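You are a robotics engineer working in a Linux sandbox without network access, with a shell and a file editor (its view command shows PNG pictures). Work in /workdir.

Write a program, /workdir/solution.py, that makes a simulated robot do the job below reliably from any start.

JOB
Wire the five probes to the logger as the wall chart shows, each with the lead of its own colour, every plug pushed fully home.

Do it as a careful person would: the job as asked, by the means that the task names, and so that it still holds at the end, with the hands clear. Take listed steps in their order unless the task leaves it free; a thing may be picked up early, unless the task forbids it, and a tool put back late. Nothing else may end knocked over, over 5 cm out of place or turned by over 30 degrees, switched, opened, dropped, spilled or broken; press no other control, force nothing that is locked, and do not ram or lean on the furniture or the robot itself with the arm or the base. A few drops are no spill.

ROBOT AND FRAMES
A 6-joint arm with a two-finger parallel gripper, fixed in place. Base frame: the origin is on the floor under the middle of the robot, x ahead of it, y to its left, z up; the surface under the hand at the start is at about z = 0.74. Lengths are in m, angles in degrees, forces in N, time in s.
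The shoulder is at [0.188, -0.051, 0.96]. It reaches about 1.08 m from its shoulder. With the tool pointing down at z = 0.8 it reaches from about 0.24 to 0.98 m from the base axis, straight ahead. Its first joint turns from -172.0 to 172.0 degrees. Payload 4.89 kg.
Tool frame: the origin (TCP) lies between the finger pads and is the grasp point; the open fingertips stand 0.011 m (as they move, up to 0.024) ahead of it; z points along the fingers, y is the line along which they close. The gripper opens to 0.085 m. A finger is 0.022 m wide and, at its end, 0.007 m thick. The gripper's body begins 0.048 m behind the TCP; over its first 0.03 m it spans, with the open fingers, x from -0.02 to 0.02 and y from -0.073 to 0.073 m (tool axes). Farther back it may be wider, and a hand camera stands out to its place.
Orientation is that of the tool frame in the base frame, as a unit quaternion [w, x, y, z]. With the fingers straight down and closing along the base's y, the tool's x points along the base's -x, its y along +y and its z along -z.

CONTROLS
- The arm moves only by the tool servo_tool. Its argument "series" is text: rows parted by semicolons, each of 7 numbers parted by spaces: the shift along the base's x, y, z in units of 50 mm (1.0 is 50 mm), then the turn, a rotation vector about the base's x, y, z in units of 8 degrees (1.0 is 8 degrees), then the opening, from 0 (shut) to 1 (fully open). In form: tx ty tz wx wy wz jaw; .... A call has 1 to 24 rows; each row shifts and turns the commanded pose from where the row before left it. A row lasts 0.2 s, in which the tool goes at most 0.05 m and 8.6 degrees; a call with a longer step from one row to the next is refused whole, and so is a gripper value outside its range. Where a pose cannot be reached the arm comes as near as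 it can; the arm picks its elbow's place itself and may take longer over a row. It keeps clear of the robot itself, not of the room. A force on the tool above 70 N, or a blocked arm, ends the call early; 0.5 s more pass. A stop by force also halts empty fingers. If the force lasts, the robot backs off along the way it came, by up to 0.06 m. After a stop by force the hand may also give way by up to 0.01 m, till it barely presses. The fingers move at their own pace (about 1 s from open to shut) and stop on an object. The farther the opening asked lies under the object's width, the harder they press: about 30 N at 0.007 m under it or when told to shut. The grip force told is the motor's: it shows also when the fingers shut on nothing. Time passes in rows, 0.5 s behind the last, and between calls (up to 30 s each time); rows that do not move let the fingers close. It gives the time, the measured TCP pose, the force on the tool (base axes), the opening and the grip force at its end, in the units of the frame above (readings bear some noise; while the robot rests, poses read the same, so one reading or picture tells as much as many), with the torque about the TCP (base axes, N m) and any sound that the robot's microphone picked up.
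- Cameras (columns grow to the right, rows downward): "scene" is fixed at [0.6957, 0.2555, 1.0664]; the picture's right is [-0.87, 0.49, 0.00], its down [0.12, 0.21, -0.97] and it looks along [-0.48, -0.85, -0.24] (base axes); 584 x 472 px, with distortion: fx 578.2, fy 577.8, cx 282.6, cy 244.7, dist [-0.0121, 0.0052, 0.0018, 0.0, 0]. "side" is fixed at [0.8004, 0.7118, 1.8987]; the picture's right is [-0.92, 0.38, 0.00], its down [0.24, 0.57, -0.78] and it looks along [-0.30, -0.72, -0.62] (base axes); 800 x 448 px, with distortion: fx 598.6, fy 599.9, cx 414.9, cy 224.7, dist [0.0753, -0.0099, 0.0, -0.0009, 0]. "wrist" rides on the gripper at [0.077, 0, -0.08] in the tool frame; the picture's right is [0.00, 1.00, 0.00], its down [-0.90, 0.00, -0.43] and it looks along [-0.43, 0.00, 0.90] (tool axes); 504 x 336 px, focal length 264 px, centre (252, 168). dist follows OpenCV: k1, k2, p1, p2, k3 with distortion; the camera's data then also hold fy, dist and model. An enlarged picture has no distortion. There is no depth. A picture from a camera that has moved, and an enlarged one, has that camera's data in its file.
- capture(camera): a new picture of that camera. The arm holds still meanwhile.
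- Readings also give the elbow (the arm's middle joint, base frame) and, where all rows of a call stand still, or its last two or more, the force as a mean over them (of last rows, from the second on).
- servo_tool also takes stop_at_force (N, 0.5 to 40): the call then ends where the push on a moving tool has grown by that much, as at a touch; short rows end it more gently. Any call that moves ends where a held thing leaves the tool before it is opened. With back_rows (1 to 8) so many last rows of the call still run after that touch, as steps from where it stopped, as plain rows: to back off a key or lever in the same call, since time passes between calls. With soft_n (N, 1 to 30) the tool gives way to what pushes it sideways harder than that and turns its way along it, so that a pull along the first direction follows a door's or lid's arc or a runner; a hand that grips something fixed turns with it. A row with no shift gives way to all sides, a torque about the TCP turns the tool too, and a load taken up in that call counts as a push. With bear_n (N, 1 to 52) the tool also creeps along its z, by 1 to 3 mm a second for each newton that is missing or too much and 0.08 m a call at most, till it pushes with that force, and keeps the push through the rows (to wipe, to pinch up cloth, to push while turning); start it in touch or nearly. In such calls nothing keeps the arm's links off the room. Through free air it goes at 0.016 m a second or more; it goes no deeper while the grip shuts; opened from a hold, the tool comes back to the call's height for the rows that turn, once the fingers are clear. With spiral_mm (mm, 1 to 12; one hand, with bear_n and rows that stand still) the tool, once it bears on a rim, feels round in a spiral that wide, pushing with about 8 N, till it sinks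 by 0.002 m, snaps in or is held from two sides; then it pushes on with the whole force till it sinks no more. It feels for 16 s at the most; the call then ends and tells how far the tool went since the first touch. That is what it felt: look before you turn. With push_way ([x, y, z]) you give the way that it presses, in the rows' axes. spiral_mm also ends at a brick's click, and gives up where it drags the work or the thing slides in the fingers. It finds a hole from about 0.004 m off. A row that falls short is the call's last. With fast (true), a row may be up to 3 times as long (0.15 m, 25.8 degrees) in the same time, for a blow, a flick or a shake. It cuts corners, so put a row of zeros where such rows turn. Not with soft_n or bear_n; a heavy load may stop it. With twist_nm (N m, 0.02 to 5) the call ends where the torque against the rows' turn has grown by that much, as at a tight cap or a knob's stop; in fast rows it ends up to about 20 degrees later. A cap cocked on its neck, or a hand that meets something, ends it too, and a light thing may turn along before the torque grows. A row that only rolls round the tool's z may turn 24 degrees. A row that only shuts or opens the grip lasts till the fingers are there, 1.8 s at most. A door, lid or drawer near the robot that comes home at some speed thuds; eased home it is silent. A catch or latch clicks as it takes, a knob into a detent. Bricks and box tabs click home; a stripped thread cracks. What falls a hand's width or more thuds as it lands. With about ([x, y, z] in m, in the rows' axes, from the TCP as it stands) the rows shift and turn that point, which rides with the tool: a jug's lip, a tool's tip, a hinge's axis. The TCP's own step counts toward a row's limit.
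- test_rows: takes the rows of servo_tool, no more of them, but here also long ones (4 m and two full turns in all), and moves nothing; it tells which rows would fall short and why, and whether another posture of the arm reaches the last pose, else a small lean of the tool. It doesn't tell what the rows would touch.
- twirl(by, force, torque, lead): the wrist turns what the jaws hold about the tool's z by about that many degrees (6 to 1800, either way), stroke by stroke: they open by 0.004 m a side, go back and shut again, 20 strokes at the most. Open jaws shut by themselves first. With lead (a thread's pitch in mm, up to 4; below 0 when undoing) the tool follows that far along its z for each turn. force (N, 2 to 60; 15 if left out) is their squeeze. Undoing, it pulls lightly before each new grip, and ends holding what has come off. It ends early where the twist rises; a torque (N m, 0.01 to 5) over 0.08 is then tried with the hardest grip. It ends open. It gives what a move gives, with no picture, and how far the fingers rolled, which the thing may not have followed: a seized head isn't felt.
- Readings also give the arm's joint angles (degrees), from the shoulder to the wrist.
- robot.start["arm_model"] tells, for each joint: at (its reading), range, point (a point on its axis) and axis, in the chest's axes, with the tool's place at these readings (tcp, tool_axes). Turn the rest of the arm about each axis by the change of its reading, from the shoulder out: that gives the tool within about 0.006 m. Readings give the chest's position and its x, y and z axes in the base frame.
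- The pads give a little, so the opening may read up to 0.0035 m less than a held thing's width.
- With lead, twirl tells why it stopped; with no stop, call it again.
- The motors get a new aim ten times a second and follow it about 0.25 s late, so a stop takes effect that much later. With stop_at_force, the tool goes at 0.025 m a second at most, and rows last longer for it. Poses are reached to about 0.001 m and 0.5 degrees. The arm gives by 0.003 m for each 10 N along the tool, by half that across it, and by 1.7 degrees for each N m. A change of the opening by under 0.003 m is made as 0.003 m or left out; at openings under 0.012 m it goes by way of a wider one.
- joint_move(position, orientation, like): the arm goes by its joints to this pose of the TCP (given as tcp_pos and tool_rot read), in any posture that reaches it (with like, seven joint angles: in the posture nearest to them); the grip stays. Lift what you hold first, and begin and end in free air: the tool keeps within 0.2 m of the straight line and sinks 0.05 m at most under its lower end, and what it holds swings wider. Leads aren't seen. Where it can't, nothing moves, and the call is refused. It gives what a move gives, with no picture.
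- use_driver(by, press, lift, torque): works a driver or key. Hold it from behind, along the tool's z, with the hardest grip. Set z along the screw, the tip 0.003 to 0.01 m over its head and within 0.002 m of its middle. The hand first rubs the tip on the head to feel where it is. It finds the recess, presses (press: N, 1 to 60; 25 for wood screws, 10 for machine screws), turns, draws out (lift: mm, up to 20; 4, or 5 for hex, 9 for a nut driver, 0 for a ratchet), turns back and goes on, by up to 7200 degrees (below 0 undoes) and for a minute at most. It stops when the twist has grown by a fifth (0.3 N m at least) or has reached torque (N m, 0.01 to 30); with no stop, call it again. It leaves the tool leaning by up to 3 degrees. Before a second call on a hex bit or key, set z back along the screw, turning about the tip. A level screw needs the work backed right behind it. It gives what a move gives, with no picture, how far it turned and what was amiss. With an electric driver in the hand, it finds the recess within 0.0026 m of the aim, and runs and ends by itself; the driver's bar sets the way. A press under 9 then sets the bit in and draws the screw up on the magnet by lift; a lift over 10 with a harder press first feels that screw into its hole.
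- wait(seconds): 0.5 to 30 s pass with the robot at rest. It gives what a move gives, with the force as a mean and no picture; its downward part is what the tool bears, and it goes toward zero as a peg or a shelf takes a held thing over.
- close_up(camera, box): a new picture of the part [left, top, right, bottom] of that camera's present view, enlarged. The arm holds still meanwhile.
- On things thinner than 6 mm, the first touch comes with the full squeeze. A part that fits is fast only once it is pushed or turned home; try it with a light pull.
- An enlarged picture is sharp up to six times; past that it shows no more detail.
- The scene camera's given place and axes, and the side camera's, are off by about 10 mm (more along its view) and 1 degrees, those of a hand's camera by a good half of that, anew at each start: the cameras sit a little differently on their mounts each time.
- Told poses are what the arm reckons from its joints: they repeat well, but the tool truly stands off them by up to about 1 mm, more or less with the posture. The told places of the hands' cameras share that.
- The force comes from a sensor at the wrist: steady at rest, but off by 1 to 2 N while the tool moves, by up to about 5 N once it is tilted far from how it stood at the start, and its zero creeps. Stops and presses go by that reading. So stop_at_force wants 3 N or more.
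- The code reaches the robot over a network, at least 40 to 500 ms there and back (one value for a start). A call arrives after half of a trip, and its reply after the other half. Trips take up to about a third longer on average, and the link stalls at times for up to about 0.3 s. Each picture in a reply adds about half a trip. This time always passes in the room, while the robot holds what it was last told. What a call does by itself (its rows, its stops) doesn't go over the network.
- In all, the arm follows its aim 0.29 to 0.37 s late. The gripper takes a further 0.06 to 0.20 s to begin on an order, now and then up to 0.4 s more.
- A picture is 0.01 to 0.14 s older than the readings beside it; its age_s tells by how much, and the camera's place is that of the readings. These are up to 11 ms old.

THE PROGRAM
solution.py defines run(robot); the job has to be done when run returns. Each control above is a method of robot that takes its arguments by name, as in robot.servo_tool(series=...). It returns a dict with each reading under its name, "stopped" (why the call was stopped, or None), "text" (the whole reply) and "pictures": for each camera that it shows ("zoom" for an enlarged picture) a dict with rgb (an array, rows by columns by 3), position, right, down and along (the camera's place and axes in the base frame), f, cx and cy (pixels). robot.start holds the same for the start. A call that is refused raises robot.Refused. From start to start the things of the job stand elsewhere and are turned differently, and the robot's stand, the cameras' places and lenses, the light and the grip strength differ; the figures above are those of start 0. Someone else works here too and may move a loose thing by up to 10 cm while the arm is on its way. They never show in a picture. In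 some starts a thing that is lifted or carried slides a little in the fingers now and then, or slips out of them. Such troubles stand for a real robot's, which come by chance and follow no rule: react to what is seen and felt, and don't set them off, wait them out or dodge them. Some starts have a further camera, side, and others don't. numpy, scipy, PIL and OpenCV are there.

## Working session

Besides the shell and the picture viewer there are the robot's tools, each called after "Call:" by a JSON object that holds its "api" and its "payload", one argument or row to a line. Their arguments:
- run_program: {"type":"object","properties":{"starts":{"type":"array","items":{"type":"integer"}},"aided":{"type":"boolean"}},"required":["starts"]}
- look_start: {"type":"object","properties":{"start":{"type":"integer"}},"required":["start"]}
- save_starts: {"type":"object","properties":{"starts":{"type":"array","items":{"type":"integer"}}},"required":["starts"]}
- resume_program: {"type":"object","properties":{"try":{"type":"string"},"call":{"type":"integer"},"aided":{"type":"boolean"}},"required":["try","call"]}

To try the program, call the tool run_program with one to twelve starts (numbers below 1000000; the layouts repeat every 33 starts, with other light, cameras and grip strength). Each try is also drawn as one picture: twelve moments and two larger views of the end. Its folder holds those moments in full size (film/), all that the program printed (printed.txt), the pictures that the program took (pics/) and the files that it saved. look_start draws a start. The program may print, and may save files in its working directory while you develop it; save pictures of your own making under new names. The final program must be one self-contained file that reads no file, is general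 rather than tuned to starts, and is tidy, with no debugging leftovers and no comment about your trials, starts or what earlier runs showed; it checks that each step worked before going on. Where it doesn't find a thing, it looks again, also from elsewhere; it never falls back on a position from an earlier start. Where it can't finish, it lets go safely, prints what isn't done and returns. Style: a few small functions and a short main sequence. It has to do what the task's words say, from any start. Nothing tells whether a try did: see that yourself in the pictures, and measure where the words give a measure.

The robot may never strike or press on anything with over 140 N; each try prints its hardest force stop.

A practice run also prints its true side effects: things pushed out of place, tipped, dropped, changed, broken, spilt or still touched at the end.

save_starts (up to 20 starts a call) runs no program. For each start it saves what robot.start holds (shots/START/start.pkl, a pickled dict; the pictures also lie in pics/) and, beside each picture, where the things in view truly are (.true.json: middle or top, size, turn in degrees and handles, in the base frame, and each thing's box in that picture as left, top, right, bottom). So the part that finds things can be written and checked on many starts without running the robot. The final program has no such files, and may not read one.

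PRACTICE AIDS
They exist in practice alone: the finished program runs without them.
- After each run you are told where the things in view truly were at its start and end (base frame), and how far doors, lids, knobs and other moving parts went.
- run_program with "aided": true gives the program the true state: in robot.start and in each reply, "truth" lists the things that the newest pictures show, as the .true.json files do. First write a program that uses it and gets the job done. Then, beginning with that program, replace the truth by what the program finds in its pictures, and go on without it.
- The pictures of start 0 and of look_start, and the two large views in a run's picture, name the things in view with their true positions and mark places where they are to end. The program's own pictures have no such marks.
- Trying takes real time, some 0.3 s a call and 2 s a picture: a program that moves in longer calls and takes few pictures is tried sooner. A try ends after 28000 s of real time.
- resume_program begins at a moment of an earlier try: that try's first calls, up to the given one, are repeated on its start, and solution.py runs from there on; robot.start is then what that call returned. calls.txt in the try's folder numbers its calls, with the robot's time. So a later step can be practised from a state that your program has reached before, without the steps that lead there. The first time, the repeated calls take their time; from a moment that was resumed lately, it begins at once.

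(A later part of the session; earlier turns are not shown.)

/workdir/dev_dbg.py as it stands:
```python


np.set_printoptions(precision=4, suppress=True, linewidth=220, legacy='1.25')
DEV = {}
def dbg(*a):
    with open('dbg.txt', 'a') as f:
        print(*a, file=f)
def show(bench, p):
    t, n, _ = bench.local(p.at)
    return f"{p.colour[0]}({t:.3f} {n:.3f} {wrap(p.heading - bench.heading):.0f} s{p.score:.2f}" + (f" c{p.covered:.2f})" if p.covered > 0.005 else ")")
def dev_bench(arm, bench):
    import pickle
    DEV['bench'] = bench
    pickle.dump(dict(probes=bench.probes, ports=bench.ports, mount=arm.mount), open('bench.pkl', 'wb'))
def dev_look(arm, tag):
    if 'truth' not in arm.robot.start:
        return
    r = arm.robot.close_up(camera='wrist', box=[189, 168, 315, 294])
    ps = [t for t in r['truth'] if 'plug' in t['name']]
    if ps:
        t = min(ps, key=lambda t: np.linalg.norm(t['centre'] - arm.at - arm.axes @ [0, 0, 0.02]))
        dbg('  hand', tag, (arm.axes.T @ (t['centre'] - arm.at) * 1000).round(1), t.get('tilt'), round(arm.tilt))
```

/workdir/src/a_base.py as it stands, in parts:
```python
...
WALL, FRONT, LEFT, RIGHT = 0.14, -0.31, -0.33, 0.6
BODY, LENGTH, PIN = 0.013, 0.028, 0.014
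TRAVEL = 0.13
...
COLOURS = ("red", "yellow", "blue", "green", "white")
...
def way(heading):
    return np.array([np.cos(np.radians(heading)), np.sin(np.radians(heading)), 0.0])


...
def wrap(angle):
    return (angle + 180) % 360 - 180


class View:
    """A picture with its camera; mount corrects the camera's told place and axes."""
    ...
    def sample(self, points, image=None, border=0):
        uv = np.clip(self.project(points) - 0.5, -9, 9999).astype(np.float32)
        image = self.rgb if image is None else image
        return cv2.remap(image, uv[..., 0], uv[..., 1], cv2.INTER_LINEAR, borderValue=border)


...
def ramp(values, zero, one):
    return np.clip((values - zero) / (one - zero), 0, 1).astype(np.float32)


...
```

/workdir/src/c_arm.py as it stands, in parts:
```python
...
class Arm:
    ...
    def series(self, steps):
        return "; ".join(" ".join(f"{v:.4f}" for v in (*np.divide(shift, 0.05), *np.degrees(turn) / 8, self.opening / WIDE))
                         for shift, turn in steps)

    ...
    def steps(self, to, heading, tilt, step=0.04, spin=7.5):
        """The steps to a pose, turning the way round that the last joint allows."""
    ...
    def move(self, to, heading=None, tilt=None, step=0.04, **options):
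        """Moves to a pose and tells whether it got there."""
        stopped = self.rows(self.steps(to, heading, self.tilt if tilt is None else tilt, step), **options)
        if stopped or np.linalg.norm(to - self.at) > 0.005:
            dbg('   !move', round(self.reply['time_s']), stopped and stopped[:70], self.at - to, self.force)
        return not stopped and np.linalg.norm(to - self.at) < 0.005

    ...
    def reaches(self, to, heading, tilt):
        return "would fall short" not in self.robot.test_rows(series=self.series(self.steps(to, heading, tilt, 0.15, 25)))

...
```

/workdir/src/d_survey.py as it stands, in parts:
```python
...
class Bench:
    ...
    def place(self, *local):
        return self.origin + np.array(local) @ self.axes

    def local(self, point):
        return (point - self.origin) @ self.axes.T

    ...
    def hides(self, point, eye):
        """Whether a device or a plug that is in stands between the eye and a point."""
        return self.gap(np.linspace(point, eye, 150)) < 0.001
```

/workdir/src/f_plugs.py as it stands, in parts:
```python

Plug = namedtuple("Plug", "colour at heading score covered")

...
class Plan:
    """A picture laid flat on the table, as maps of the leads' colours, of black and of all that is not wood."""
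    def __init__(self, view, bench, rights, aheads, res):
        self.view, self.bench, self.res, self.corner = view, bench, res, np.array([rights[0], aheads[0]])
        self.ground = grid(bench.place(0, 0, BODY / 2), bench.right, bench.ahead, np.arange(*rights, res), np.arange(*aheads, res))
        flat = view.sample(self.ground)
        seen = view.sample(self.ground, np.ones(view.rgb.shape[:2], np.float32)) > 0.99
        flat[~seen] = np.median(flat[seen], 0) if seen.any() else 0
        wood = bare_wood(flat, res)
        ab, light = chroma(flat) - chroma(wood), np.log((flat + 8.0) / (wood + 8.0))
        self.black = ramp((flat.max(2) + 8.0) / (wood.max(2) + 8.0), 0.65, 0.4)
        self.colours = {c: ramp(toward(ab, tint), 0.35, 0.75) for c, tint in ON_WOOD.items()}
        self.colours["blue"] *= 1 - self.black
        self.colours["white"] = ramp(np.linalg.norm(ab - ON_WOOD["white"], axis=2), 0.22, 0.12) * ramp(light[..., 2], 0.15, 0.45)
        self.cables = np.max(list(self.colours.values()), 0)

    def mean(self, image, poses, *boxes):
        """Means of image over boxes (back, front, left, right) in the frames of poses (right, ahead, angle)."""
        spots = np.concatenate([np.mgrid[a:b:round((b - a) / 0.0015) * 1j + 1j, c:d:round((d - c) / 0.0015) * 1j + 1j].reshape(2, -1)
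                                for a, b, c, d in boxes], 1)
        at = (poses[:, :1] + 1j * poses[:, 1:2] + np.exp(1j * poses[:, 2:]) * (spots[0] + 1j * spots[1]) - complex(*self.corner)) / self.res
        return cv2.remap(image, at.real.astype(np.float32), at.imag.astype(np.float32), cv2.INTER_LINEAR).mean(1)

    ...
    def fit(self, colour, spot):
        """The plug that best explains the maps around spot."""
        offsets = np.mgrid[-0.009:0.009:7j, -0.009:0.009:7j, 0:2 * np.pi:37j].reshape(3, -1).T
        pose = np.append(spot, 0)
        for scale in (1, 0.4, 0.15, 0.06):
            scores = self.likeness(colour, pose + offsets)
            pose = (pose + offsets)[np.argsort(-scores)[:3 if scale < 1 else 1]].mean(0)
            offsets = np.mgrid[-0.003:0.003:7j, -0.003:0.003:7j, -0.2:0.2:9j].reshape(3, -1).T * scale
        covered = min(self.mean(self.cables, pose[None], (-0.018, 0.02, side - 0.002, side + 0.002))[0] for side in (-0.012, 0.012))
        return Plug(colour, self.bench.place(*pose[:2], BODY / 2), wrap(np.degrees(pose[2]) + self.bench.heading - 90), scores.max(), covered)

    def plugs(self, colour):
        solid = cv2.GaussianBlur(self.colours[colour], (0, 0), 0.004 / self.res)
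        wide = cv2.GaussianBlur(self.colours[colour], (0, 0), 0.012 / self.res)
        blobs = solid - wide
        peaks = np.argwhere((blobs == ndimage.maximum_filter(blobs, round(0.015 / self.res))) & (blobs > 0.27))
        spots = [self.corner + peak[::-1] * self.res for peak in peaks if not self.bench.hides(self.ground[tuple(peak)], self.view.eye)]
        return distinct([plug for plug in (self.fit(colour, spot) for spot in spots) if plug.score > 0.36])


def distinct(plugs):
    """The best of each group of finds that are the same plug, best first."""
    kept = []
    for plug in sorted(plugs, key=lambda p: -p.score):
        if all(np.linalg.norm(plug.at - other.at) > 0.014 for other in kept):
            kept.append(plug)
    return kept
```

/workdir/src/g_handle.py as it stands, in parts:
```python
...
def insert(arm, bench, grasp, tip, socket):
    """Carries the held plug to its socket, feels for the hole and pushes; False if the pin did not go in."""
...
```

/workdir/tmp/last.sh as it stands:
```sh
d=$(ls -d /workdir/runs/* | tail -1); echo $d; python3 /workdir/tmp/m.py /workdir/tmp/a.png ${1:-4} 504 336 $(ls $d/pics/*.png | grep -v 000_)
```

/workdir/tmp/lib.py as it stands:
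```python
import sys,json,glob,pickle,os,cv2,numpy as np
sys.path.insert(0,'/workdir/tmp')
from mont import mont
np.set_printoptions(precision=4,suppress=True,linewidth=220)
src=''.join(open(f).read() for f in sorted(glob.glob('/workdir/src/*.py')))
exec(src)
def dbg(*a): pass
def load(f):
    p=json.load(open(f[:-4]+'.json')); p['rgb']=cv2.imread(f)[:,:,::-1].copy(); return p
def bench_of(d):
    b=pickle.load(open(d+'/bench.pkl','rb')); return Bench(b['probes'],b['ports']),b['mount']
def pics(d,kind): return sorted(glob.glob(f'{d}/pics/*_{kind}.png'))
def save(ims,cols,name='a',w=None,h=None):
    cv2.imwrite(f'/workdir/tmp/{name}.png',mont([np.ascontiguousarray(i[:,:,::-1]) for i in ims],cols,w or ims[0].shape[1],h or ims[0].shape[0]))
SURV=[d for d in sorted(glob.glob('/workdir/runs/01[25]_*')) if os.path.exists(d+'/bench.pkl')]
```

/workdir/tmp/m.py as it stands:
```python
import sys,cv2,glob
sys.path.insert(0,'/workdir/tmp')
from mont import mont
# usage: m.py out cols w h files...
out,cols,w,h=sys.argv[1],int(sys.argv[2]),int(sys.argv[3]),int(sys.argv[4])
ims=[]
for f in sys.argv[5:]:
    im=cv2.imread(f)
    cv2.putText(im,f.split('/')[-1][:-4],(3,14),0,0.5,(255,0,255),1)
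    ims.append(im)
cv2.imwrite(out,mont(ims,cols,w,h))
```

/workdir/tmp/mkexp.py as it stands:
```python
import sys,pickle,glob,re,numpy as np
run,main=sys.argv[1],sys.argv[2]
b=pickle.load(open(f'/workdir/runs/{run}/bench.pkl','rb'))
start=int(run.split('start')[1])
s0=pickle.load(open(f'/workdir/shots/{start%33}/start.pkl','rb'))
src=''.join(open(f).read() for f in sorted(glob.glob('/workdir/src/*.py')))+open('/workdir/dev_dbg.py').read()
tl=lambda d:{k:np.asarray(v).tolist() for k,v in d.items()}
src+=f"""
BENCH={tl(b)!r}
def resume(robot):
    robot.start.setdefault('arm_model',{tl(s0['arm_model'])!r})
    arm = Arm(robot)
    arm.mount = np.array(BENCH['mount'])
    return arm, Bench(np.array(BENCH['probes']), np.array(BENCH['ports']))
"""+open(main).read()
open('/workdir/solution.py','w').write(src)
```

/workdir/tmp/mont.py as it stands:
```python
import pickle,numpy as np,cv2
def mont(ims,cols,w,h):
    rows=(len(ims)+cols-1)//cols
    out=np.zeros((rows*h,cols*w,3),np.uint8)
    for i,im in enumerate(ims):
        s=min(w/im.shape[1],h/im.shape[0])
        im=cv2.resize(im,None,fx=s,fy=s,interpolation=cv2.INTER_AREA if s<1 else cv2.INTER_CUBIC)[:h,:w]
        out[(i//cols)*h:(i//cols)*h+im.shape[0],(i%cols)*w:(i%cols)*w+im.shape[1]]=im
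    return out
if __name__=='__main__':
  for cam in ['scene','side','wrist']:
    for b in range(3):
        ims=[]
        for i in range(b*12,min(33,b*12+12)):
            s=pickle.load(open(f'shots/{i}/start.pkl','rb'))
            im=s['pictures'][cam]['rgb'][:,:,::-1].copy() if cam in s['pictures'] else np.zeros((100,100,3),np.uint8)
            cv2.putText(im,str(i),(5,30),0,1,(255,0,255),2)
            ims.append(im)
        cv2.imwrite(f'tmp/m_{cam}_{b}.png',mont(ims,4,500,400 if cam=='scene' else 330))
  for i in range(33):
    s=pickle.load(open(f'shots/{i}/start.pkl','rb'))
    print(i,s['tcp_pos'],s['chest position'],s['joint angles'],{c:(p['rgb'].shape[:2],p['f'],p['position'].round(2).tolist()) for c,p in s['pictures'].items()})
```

```bash
cd /workdir && grep -v '  T' runs/025_start0/dbg.txt | cut -c1-200; ls runs/025_start0/pics/*side.png | wc -l; cat > tmp/crop.py <<'E'
import sys,cv2
sys.path.insert(0,'/workdir/tmp')
from mont import mont
cols=int(sys.argv[1]); l,t,r,b=map(int,sys.argv[2].split(',')); s=float(sys.argv[3])
ims=[]
for f in sys.argv[4:]:
    im=cv2.resize(cv2.imread(f)[t:b,l:r],None,fx=s,fy=s,interpolation=cv2.INTER_CUBIC)
    cv2.putText(im,f.split('/')[-1][:3],(3,14),0,0.5,(255,0,255),1); ims.append(im)
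cv2.imwrite('/workdir/tmp/a.png',mont(ims,cols,ims[0].shape[1],ims[0].shape[0]))
E
python3 tmp/crop.py 8 320,20,540,380 1.0 $(ls runs/025_start0/pics/*side.png | grep -v 000_); python3 tmp/m.py tmp/b.png 4 504 336 $(ls runs/025_start0/pics/*wrist.png | grep -v 000_)
```

```text
PICK y(0.095 -0.217 119 s0.90)
  style (0, 0)
  closer ['y(0.113 -0.159 118 s0.94 c0.10)', 'y(0.092 -0.216 119 s0.94)']
  grip 41  0.0133 [0.  0.2 0.3]
 lift 0.2 True 49 [-0.5  0.4 -0.4] 0.0129
 lift 0.35 True 56 [ 0.3  0.2 -0.2] 0.0129
   !move 61 None [ 0.      0.0002 -0.0113] [ 0.   0.6 -0.8]
 lift 0.48 False 61 [ 0.   0.6 -0.8] 0.0129
   !move 62 None [ 0.      0.0002 -0.1113] [ 0.   0.6 -0.8]
 lift 0.58 False 62 [ 0.   0.6 -0.8] 0.0129
   !move 64 None [ 0.      0.0002 -0.0314] [ 0.1  0.8 -0.9]
PICK r(0.285 -0.104 -73 s0.87)
  style (0, 0)
  closer ['r(0.284 -0.105 -73 s0.95)', 'r(0.312 -0.039 -63 s0.91)']
  grip 109  0.0129 [0.1 0.3 0.3]
 lift 0.2 True 117 [ 0.3  0.6 -0.4] 0.0129
 lift 0.35 True 124 [ 0.6  0.8 -0.8] 0.0129
 lift 0.48 True 130 [-0.3  0.2 -0.6] 0.0129
   !move 133 None [-0.0002 -0.0002 -0.0463] [-0.1  1.1 -1.1]
 lift 0.58 False 133 [-0.1  1.1 -1.1] 0.0129
   !move 162 stopped in row 1: the force on the tool changed by as much as was aske [ 0.0005  0.0006 -0.0001] [ 0.  -0.5  1. ]
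PICK w(-0.032 -0.046 73 s0.91)
  style (-90, 25)
  closer ['w(-0.030 -0.044 69 s0.76)', 'w(0.035 -0.028 56 s0.75 c0.01)']
  grip 181  0.0286 [0.5 0.1 1.2]
 lift 0.2 True 189 [ 0.5  0.4 -0.4] 0.0286
 lift 0.35 True 197 [ 0.6  0.4 -0.9] 0.0286
 lift 0.48 True 203 [ 0.6  0.5 -0.4] 0.0286
 lift 0.58 True 208 [ 0.2  0.3 -0.6] 0.0286
   !move 237 stopped in row 12: the force on the tool changed by as much as was ask [-0.0007 -0.0017  0.0054] [ 0.4 -0.3  0.8]
   !move 238 stopped in row 1: the force on the tool changed by as much as was aske [0.     0.     0.0073] [0.2 0.1 1.6]
24
```

View /workdir/tmp/a.png

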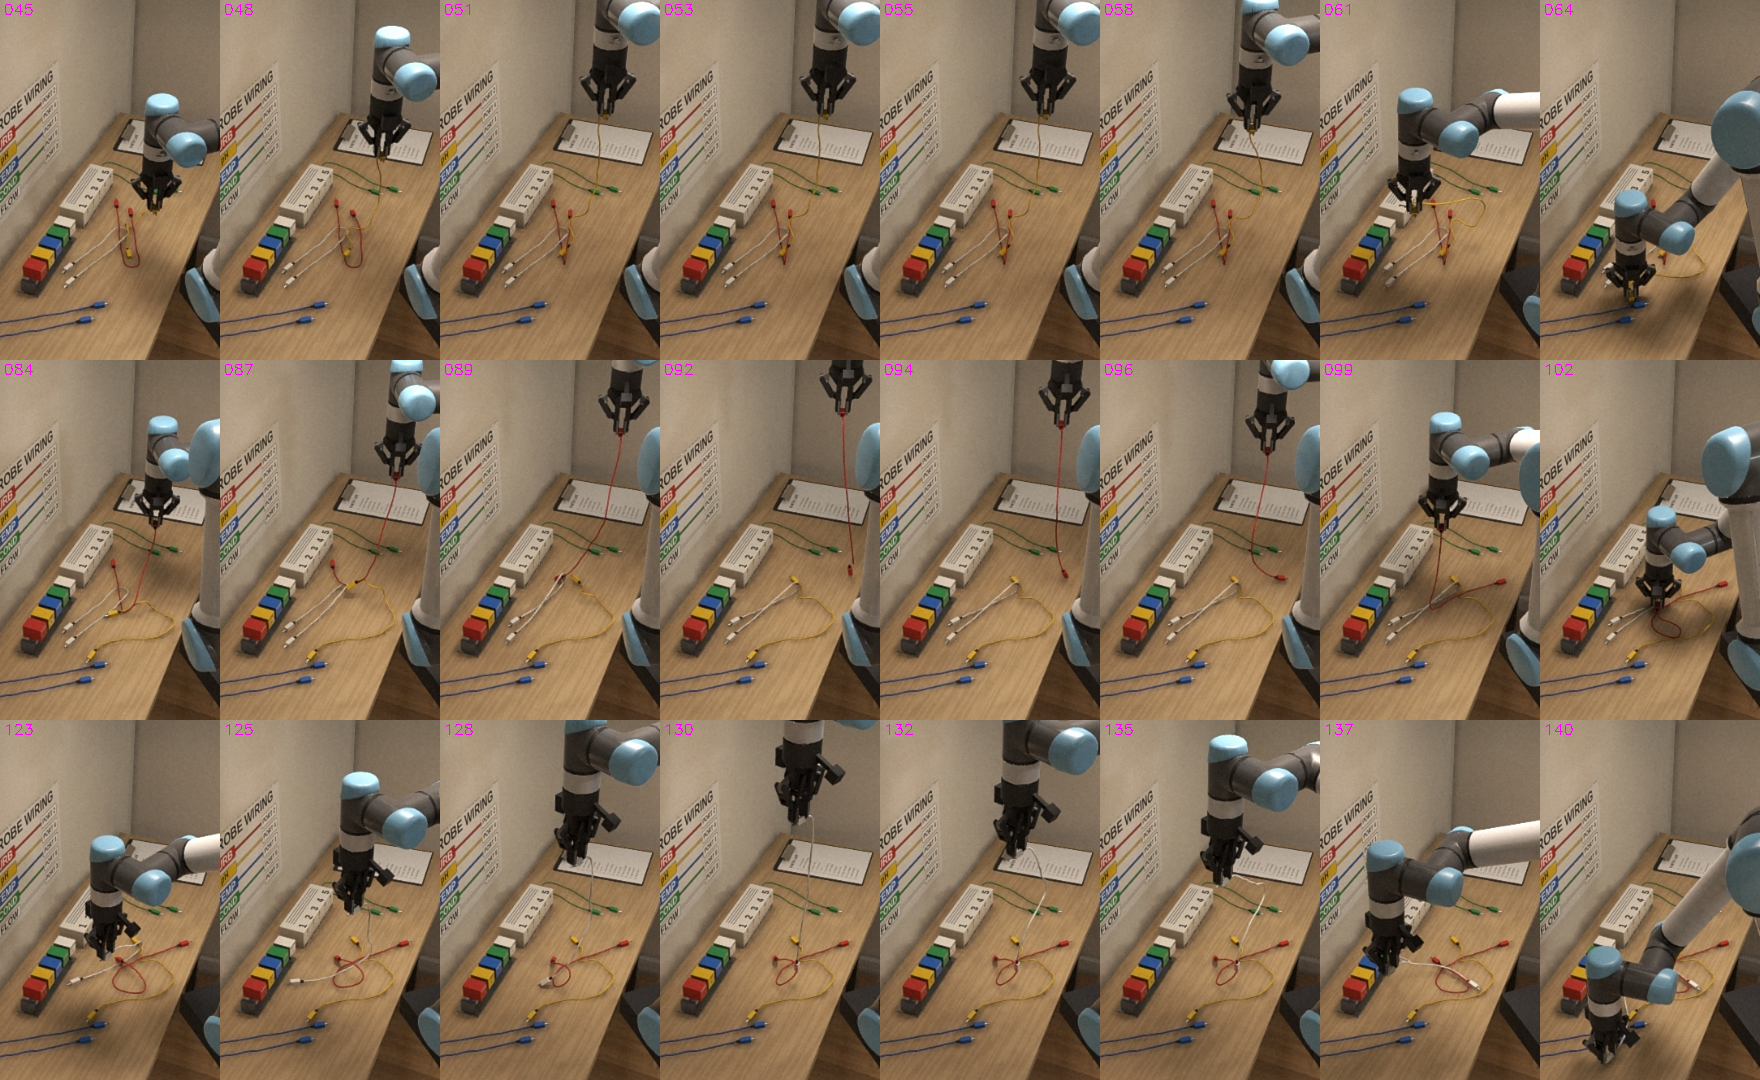

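View /workdir/tmp/b.png

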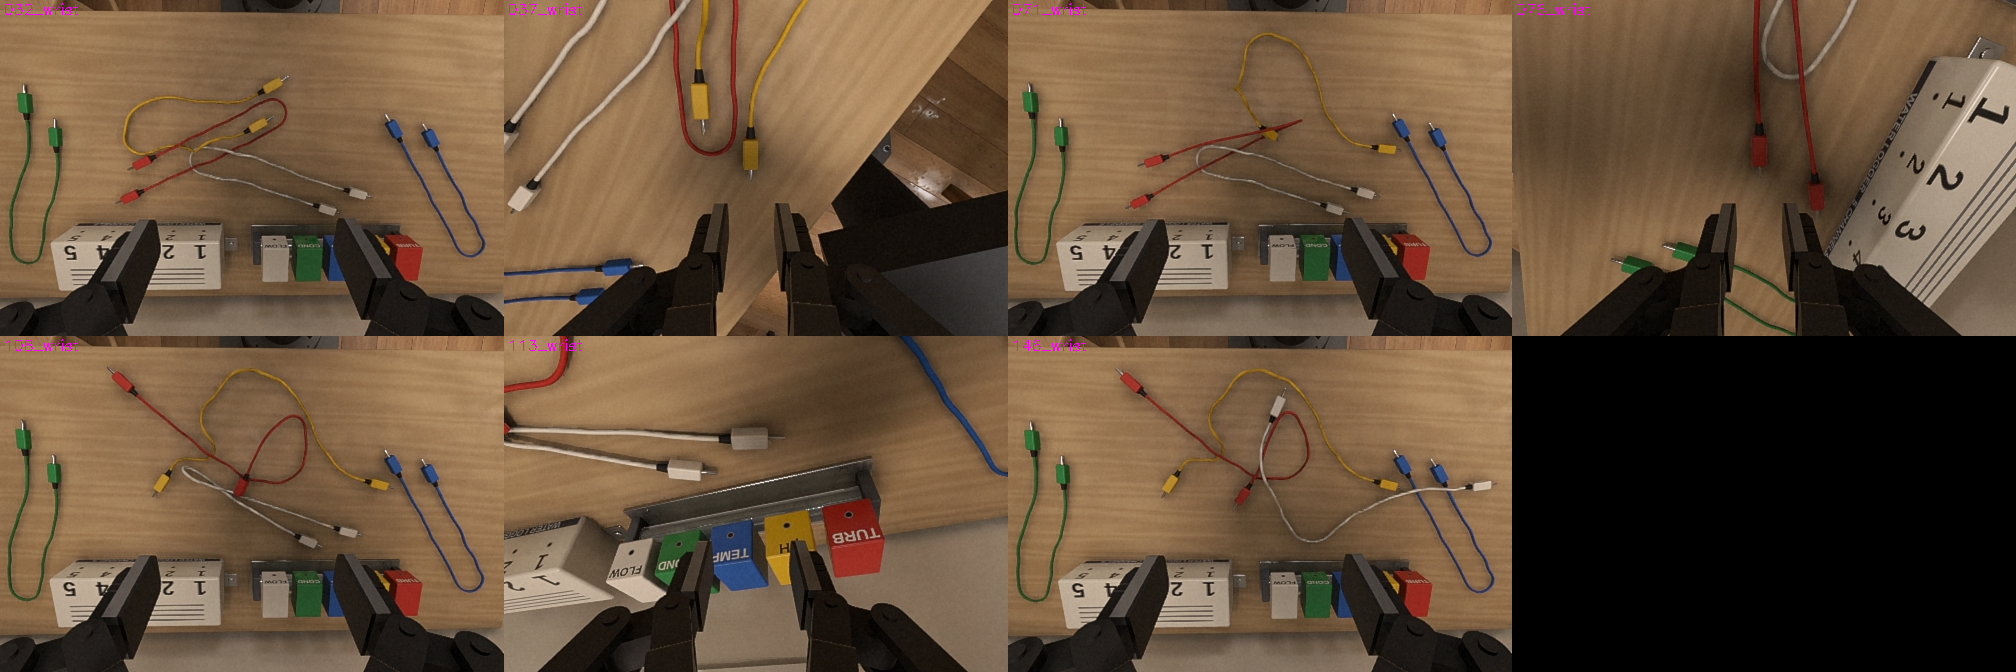

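```bash
cd /workdir && python3 - <<'E'
import re
col=None
for l in open('runs/025_start0/dbg.txt'):
    if l.startswith('PICK'): col=l[5]
    if l.startswith('  T'):
        print('    ',[p for c,p in eval(l[4:]) if c==col])
    elif l.startswith((' lift','PICK')): print(l.strip()[:40])
E
cat > tmp/e3.py <<'E'
def run(robot):
    arm, bench = resume(robot)
    dbg(bench.local(arm.hub), bench.heading)
    arm.move(bench.place(0.1,-0.1,0.3), bench.heading, 0)
    for n in (-0.25,-0.2,-0.15,-0.1,-0.05):
        row=[]
        for t in (-0.2,-0.1,0,0.1,0.2,0.3,0.4,0.5):
            row.append(max([h for h in (0.3,0.4,0.45,0.5,0.55,0.6) if arm.reaches(bench.place(t,n,h), None, 0)] or [0]))
        dbg(n,row)
    dbg(robot.test_rows(series=arm.series(arm.steps(bench.place(0.15,-0.22,0.58), None, 0, 0.15, 25))))
    dbg(robot.test_rows(series=arm.series(arm.steps(bench.place(0.35,-0.22,0.58), None, 0, 0.15, 25))))
    for tilt in (-30,-15,15,30,60):
        dbg(tilt,[arm.reaches(bench.place(t,-0.22,0.56), bench.heading, tilt) for t in (-0.2,-0.1,0,0.1,0.2,0.3,0.4,0.5)])
E
python3 tmp/mkexp.py 024_start0 tmp/e3.py
```

```text
PICK y(0.095 -0.217 119 s0.90)
lift 0.2 True 49 [-0.5  0.4 -0.4] 0.0129
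     [[0.123, -0.22, 0.178], [0.112, -0.16, 0.006]]
lift 0.35 True 56 [ 0.3  0.2 -0.2] 0.012
     [[0.147, -0.221, 0.329], [0.109, -0.154, 0.009]]
lift 0.48 False 61 [ 0.   0.6 -0.8] 0.01
     [[0.147, -0.222, 0.447], [0.107, -0.146, 0.018]]
lift 0.58 False 62 [ 0.   0.6 -0.8] 0.01
     [[0.147, -0.222, 0.447], [0.107, -0.146, 0.018]]
     [[0.147, -0.222, 0.447], [0.107, -0.146, 0.018]]
     [[0.147, -0.192, 0.399], [0.107, -0.146, 0.018]]
     [[-0.003, -0.101, 0.229], [0.107, -0.146, 0.018]]
     [[-0.074, -0.122, 0.008], [0.107, -0.145, 0.018]]
PICK r(0.285 -0.104 -73 s0.87)
lift 0.2 True 117 [ 0.3  0.6 -0.4] 0.012
     [[0.312, -0.038, 0.006], [0.323, -0.16, 0.178]]
lift 0.35 True 124 [ 0.6  0.8 -0.8] 0.01
     [[0.311, -0.037, 0.006], [0.352, -0.199, 0.329]]
lift 0.48 True 130 [-0.3  0.2 -0.6] 0.01
     [[0.239, -0.082, 0.018], [0.352, -0.199, 0.458]]
lift 0.58 False 133 [-0.1  1.1 -1.1] 0.0
     [[0.342, -0.285, 0.034], [0.352, -0.199, 0.512]]
     [[0.324, -0.263, 0.023], [0.352, -0.199, 0.479]]
     [[0.318, -0.254, 0.011], [0.353, -0.17, 0.399]]
     [[0.306, -0.259, 0.006], [0.201, -0.099, 0.229]]
     [[0.298, -0.266, 0.006], [0.133, -0.119, 0.01]]
PICK w(-0.032 -0.046 73 s0.91)
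lift 0.2 True 189 [ 0.5  0.4 -0.4] 0.028
     [[-0.017, -0.139, 0.173], [0.029, -0.031, 0.006]]
lift 0.35 True 197 [ 0.6  0.4 -0.9] 0.02
     [[-0.003, -0.202, 0.323], [0.027, -0.031, 0.006]]
lift 0.48 True 203 [ 0.6  0.5 -0.4] 0.02
     [[-0.003, -0.202, 0.453], [0.051, -0.113, 0.017]]
lift 0.58 True 208 [ 0.2  0.3 -0.6] 0.02
     [[-0.003, -0.202, 0.553], [0.085, -0.19, 0.069]]
     [[-0.003, -0.2, 0.474], [0.085, -0.19, 0.069]]
     [[-0.003, -0.172, 0.393], [0.085, -0.19, 0.069]]
     [[-0.153, -0.101, 0.225], [0.096, -0.238, 0.007]]
     [[-0.221, -0.121, 0.009], [0.096, -0.238, 0.007]]
```

Call:
{"api": "resume_program", "payload": {
  "try": "024_start0",
  "call": 25
}}

```text
start 0: the program ran to its end; ended at 60 s after 283 calls; force stops 0; side effects: none; picture: runs/026_start0/film.png
truly, at the start (base frame, m): red lead middle [0.206, -0.447, 0.744]; red plug middle [0.167, -0.609, 0.746], turned 84.0 degrees; red plug middle [0.145, -0.553, 0.747], turned 70.0 degrees; yellow lead middle [0.154, -0.464, 0.751]; yellow plug middle [0.205, -0.329, 0.746], turned -56.0 degrees; yellow plug middle [0.231, -0.384, 0.746], turned -39.0 degrees; blue lead middle [0.545, -0.254, 0.743]; blue plug middle [0.378, -0.243, 0.746], turned 171.0 degrees; blue plug middle [0.429, -0.211, 0.746], turned 143.0 degrees; green lead middle [0.065, -0.732, 0.743]; green plug middle [-0.032, -0.601, 0.746], turned 139.0 degrees; green plug middle [0.027, -0.611, 0.746], turned 109.0 degrees; white lead middle [0.286, -0.439, 0.744]; white plug middle [0.422, -0.348, 0.746], turned 87.0 degrees; white plug middle [0.407, -0.4, 0.746], turned 99.0 degrees; clipboard middle [-0.141, -0.877, 0.749], turned -131.0 degrees
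truly, at the end (base frame, m): red lead middle [0.206, -0.447, 0.744]; red plug middle [0.167, -0.609, 0.746], turned 84.0 degrees; red plug middle [0.145, -0.553, 0.747], turned 70.0 degrees; yellow lead middle [0.154, -0.464, 0.751]; yellow plug middle [0.205, -0.329, 0.746], turned -56.0 degrees; yellow plug middle [0.231, -0.384, 0.746], turned -39.0 degrees; blue lead middle [0.545, -0.254, 0.743]; blue plug middle [0.378, -0.243, 0.746], turned 171.0 degrees; blue plug middle [0.429, -0.211, 0.746], turned 143.0 degrees; green lead middle [0.065, -0.732, 0.743]; green plug middle [-0.032, -0.601, 0.746], turned 139.0 degrees; green plug middle [0.027, -0.611, 0.746], turned 109.0 degrees; white lead middle [0.286, -0.439, 0.744]; white plug middle [0.422, -0.348, 0.746], turned 87.0 degrees; white plug middle [0.407, -0.4, 0.746], turned 99.0 degrees
```

```bash
cd /workdir && cat $(ls -d runs/* | tail -1)/dbg.txt; python3 - <<'E'
import sys; sys.path.insert(0,'tmp')
from lib import *
for d in SURV:
    b,m=bench_of(d); print(d.split('_')[-1], b.local(np.array([0.06,0,0.96]))[:2].round(2), round(b.heading), end=' | ')
E
```

```text
[-0.0406 -0.5513  0.2201] -44.77128018674293
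-0.25 [0.6, 0.6, 0.5, 0.45, 0.45, 0.45, 0, 0]
-0.2 [0.6, 0.6, 0.6, 0.45, 0.45, 0.5, 0.55, 0]
-0.15 [0.6, 0.6, 0.6, 0.6, 0.55, 0.6, 0.6, 0.55]
-0.1 [0.6, 0.6, 0.6, 0.6, 0.6, 0.6, 0.6, 0.5]
-0.05 [0.6, 0.6, 0.6, 0.6, 0.6, 0.6, 0.55, 0.5]
{'stopped': None, 'text': "would fall short: row 3 (row 3: the arm would meet the robot's body; short by 0.095 m and 0.0 degrees; no clear posture reaches the last pose from here; it does with the tool turned by [0.0, 30.0, 0.0] degrees about the base axes)", 'would fall short': "row 3 (row 3: the arm would meet the robot's body; short by 0.095 m and 0.0 degrees; no clear posture reaches the last pose from here; it does with the tool turned by [0.0, 30.0, 0.0] degrees about the base axes)", 'pictures': {}}
{'stopped': None, 'text': "would fall short: row 3 (row 3: the arm would meet the robot's body; short by 0.089 m and 0.0 degrees; no clear posture reaches the last pose from here; it does with the tool turned by [11.0, 11.0, 0.0] degrees about the base axes)", 'would fall short': "row 3 (row 3: the arm would meet the robot's body; short by 0.089 m and 0.0 degrees; no clear posture reaches the last pose from here; it does with the tool turned by [11.0, 11.0, 0.0] degrees about the base axes)", 'pictures': {}}
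-30 [True, True, True, True, True, True, True, False]
-15 [True, True, True, True, False, True, True, True]
15 [True, True, False, False, False, False, False, False]
30 [True, True, True, False, False, False, False, False]
60 [True, True, False, True, False, False, False, False]
start18 [-0.09 -0.55] -45 | start2 [-0.04 -0.7 ] -45 | start21 [-0.04 -0.55] -45 | start0 [-0.04 -0.55] -45 | start1 [-0.13 -0.7 ] -45 | start10 [-0.09 -0.6 ] -45 | start14 [-0.09 -0.7 ] -45 | start3 [ 0.01 -0.7 ] -45 | start4 [-0.19 -0.6 ] -45 | start5 [-0.19 -0.65] -45 | start6 [-0.04 -0.65] -45 | start7 [-0.14 -0.53] 0 | start8 [-0.14 -0.6 ] -45 | start9 [-0.14 -0.55] -45 | 
```

```bash
cd /workdir && cp -r src tmp/src_v024 && python3 - <<'E'
import re
s=open('src/f_plugs.py').read()
s=s.replace('''Plug = namedtuple("Plug", "colour at heading score covered")''','''Piece = namedtuple("Piece", "colour width at heading score crossed")''')
s=s.replace('''        self.cables = np.max(list(self.colours.values()), 0)
''','''        self.clutter = np.maximum(ramp(np.linalg.norm(ab, axis=2), 0.13, 0.23), np.max(list(self.colours.values()), 0))
''')
s=s.replace('''        covered = min(self.mean(self.cables, pose[None], (-0.018, 0.02, side - 0.002, side + 0.002))[0] for side in (-0.012, 0.012))
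        return Plug(colour, self.bench.place(*pose[:2], BODY / 2), wrap(np.degrees(pose[2]) + self.bench.heading - 90), scores.max(), covered)

    def plugs(self, colour):
        solid = cv2.GaussianBlur(self.colours[colour], (0, 0), 0.004 / self.res)
        wide = cv2.GaussianBlur(self.colours[colour], (0, 0), 0.012 / self.res)
        blobs = solid - wide
        peaks = np.argwhere((blobs == ndimage.maximum_filter(blobs, round(0.015 / self.res))) & (blobs > 0.27))
        spots = [self.corner + peak[::-1] * self.res for peak in peaks if not self.bench.hides(self.ground[tuple(peak)], self.view.eye)]
        return distinct([plug for plug in (self.fit(colour, spot) for spot in spots) if plug.score > 0.36])
''','''        return self.piece(colour, BODY, pose, scores.max())

    def piece(self, colour, width, pose, score):
        crossed = min(self.mean(self.clutter, pose[None], (-0.014, 0.028, side - 0.002, side + 0.002))[0] for side in (-0.013, 0.013))
        return Piece(colour, width, self.bench.place(*pose[:2], width / 2), wrap(np.degrees(pose[2]) + self.bench.heading - 90), score, crossed)

    def spots(self, colour, size):
        """Where the colour stands out from its surroundings at that size."""
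        fine, wide = (cv2.GaussianBlur(self.colours[colour], (0, 0), k * size / self.res) for k in (0.3, 0.92))
        peaks = np.argwhere((fine - wide == ndimage.maximum_filter(fine - wide, round(1.15 * size / self.res))) & (fine - wide > 0.27))
        return [self.corner + peak[::-1] * self.res for peak in peaks if not self.bench.hides(self.ground[tuple(peak)], self.view.eye)]

    def plugs(self, colour):
        return distinct([plug for plug in (self.fit(colour, spot) for spot in self.spots(colour, BODY)) if plug.score > 0.36])

    def stretches(self, colour):
        """Straight pieces of a lead's cable with bare table on both sides."""
        found = []
        for spot in self.spots(colour, 0.005):
            poses = np.array([(*spot, angle) for angle in np.radians(np.arange(0, 180, 5))])
            scores = (self.mean(self.colours[colour], poses, (-0.018, 0.018, -0.0008, 0.0008))
                      - 3 * self.mean(self.clutter, poses, (-0.014, 0.014, 0.006, 0.014), (-0.014, 0.014, -0.014, -0.006)))
            found.append(self.piece(colour, CABLE, poses[scores.argmax()], scores.max()))
        return [piece for piece in found if piece.score > 0.45]
''')
open('src/f_plugs.py','w').write(s)
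s=open('src/a_base.py').read()
s=s.replace("BODY, LENGTH, PIN = 0.013, 0.028, 0.014","BODY, LENGTH, PIN, CABLE = 0.013, 0.028, 0.014, 0.004")
open('src/a_base.py','w').write(s)
E
cat > tmp/t15.py <<'E'
from lib import *
import time
ims=[]
COL=dict(red=(255,0,0),yellow=(255,255,0),blue=(0,128,255),green=(0,255,0),white=(255,255,255))
for a in sys.argv[1:]:
    run,k,st=a.split(':'); d='/workdir/runs/'+run; b,m=bench_of(d)
    fs=[f for f in pics(d,'wrist') if abs(json.load(open(f[:-4]+'.json'))['position'][2]-1.134)<0.006]
    g=sorted(fs[3*int(k):3*int(k)+3],key=lambda f:b.local(np.array(json.load(open(f[:-4]+'.json'))['position']))[0])
    v=View(load(g[int(st)]),m); t=b.local(v.eye)[0]
    p=Plan(v,b,(t-0.22,t+0.22),(FRONT-0.03,WALL-0.1),0.001)
    flat=v.sample(p.ground); flat=np.clip(flat*(130/np.median(flat.max(2))),0,255).astype(np.uint8)
    cl=np.dstack([p.clutter*110]*3).astype(np.uint8)
    t0=time.time()
    for c in COLOURS:
        for s in p.stretches(c):
            q=(b.local(s.at)[:2]-p.corner)/p.res; w=(b.axes@way(s.heading))[:2]*4
            cv2.line(cl,tuple(np.int32(q-w)),tuple(np.int32(q+w)),COL[c],2)
    print(a,time.time()-t0)
    ims+=[flat[::-1],cl[::-1]]
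save(ims,4)
E
cd tmp && python3 t15.py 024_start0:0:1 024_start0:17:1 024_start21:0:1 024_start21:16:1 024_start7:14:1 024_start5:0:1
```

```text
024_start0:0:1 0.06195211410522461
024_start0:17:1 0.06990671157836914
024_start21:0:1 0.0419008731842041
024_start21:16:1 0.056012630462646484
024_start7:14:1 0.06632781028747559
024_start5:0:1 0.05742168426513672
```

View /workdir/tmp/a.png

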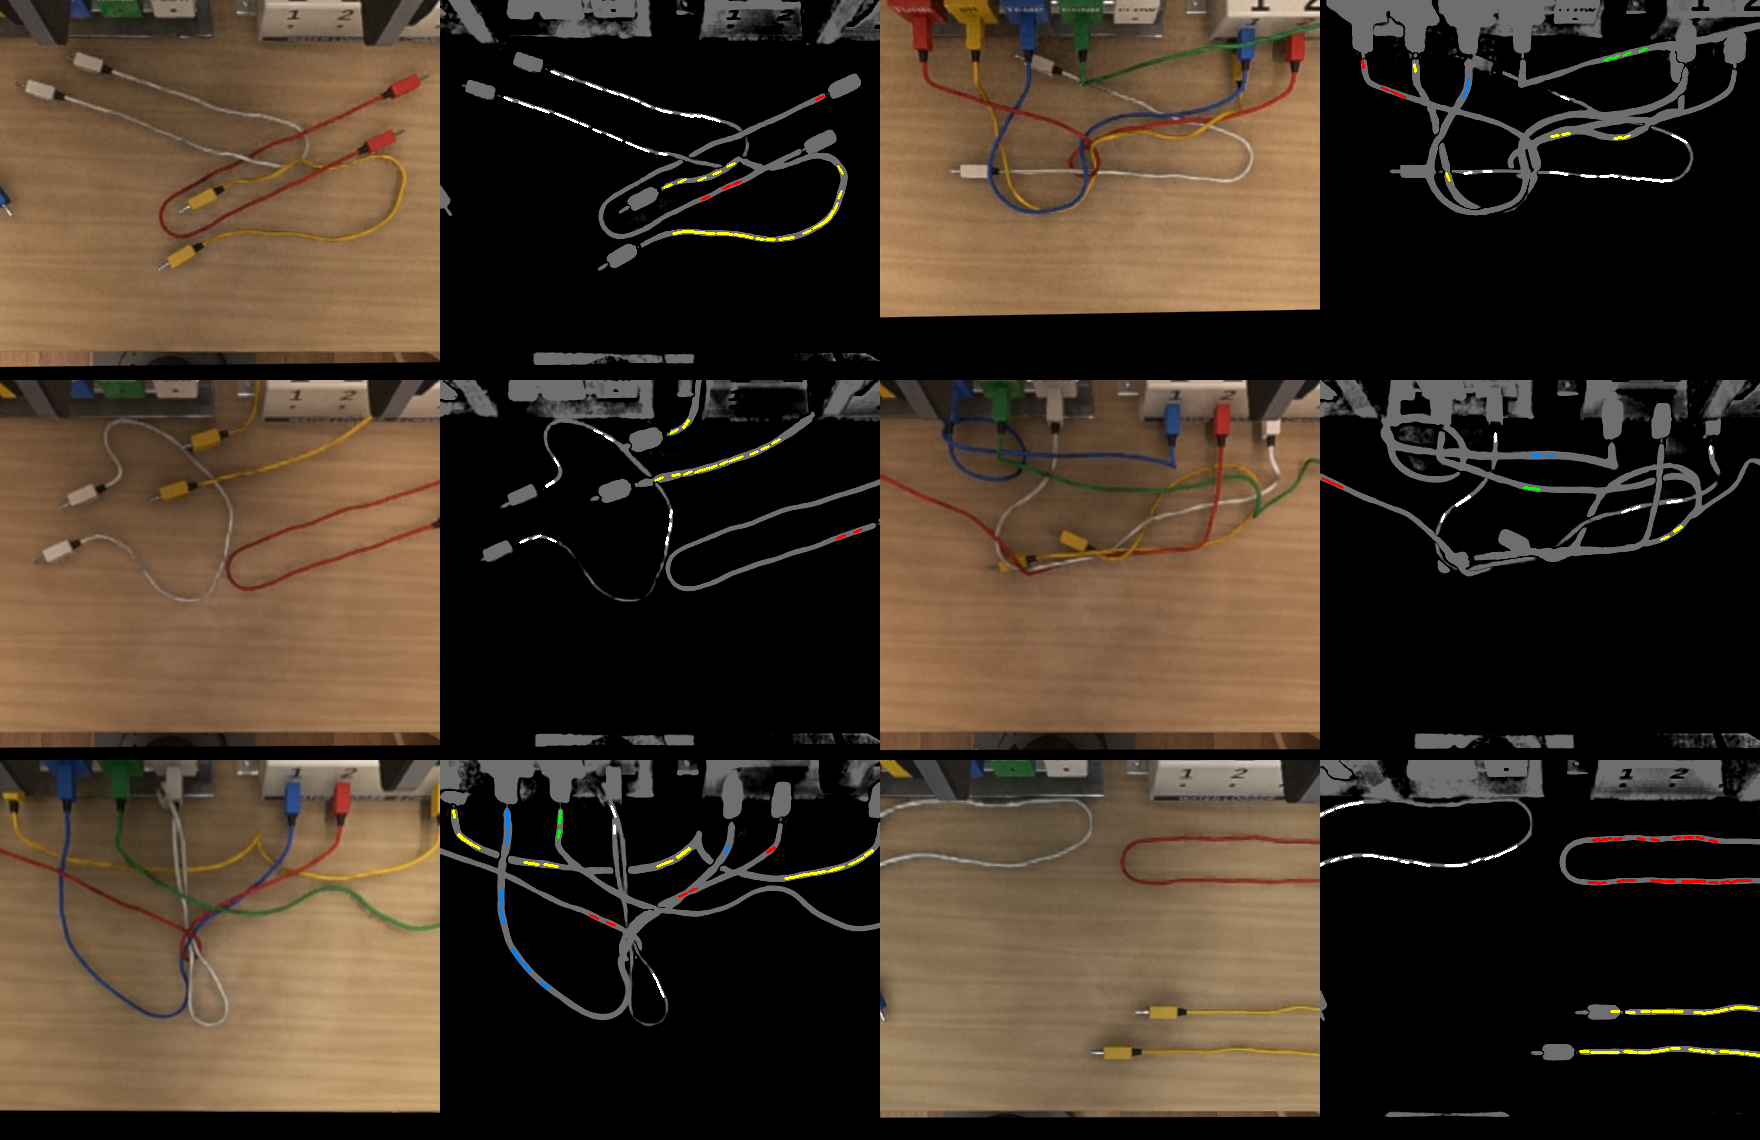

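```bash
cd /workdir && python3 - <<'E'
s=open('src/f_plugs.py').read()
s=s.replace('''def spots(self, colour, size):''','''def spots(self, colour, size, least):''').replace("(fine - wide > 0.27)","(fine - wide > least)")
s=s.replace("self.spots(colour, BODY))","self.spots(colour, BODY, 0.27))").replace("self.spots(colour, 0.005):","self.spots(colour, 0.005, 0.1):").replace("piece.score > 0.45","piece.score > 0.25")
open('src/f_plugs.py','w').write(s)
E
cd tmp && python3 t15.py 024_start0:0:1 024_start0:17:1 024_start21:0:1 024_start21:16:1 024_start7:14:1 024_start21:0:2 024_start21:0:0 024_start7:0:2
```

```text
024_start0:0:1 0.06489205360412598
024_start0:17:1 0.08263826370239258
024_start21:0:1 0.0525355339050293
024_start21:16:1 0.07154965400695801
024_start7:14:1 0.07935881614685059
024_start21:0:2 0.043981075286865234
024_start21:0:0 0.03983926773071289
024_start7:0:2 0.06093788146972656
```

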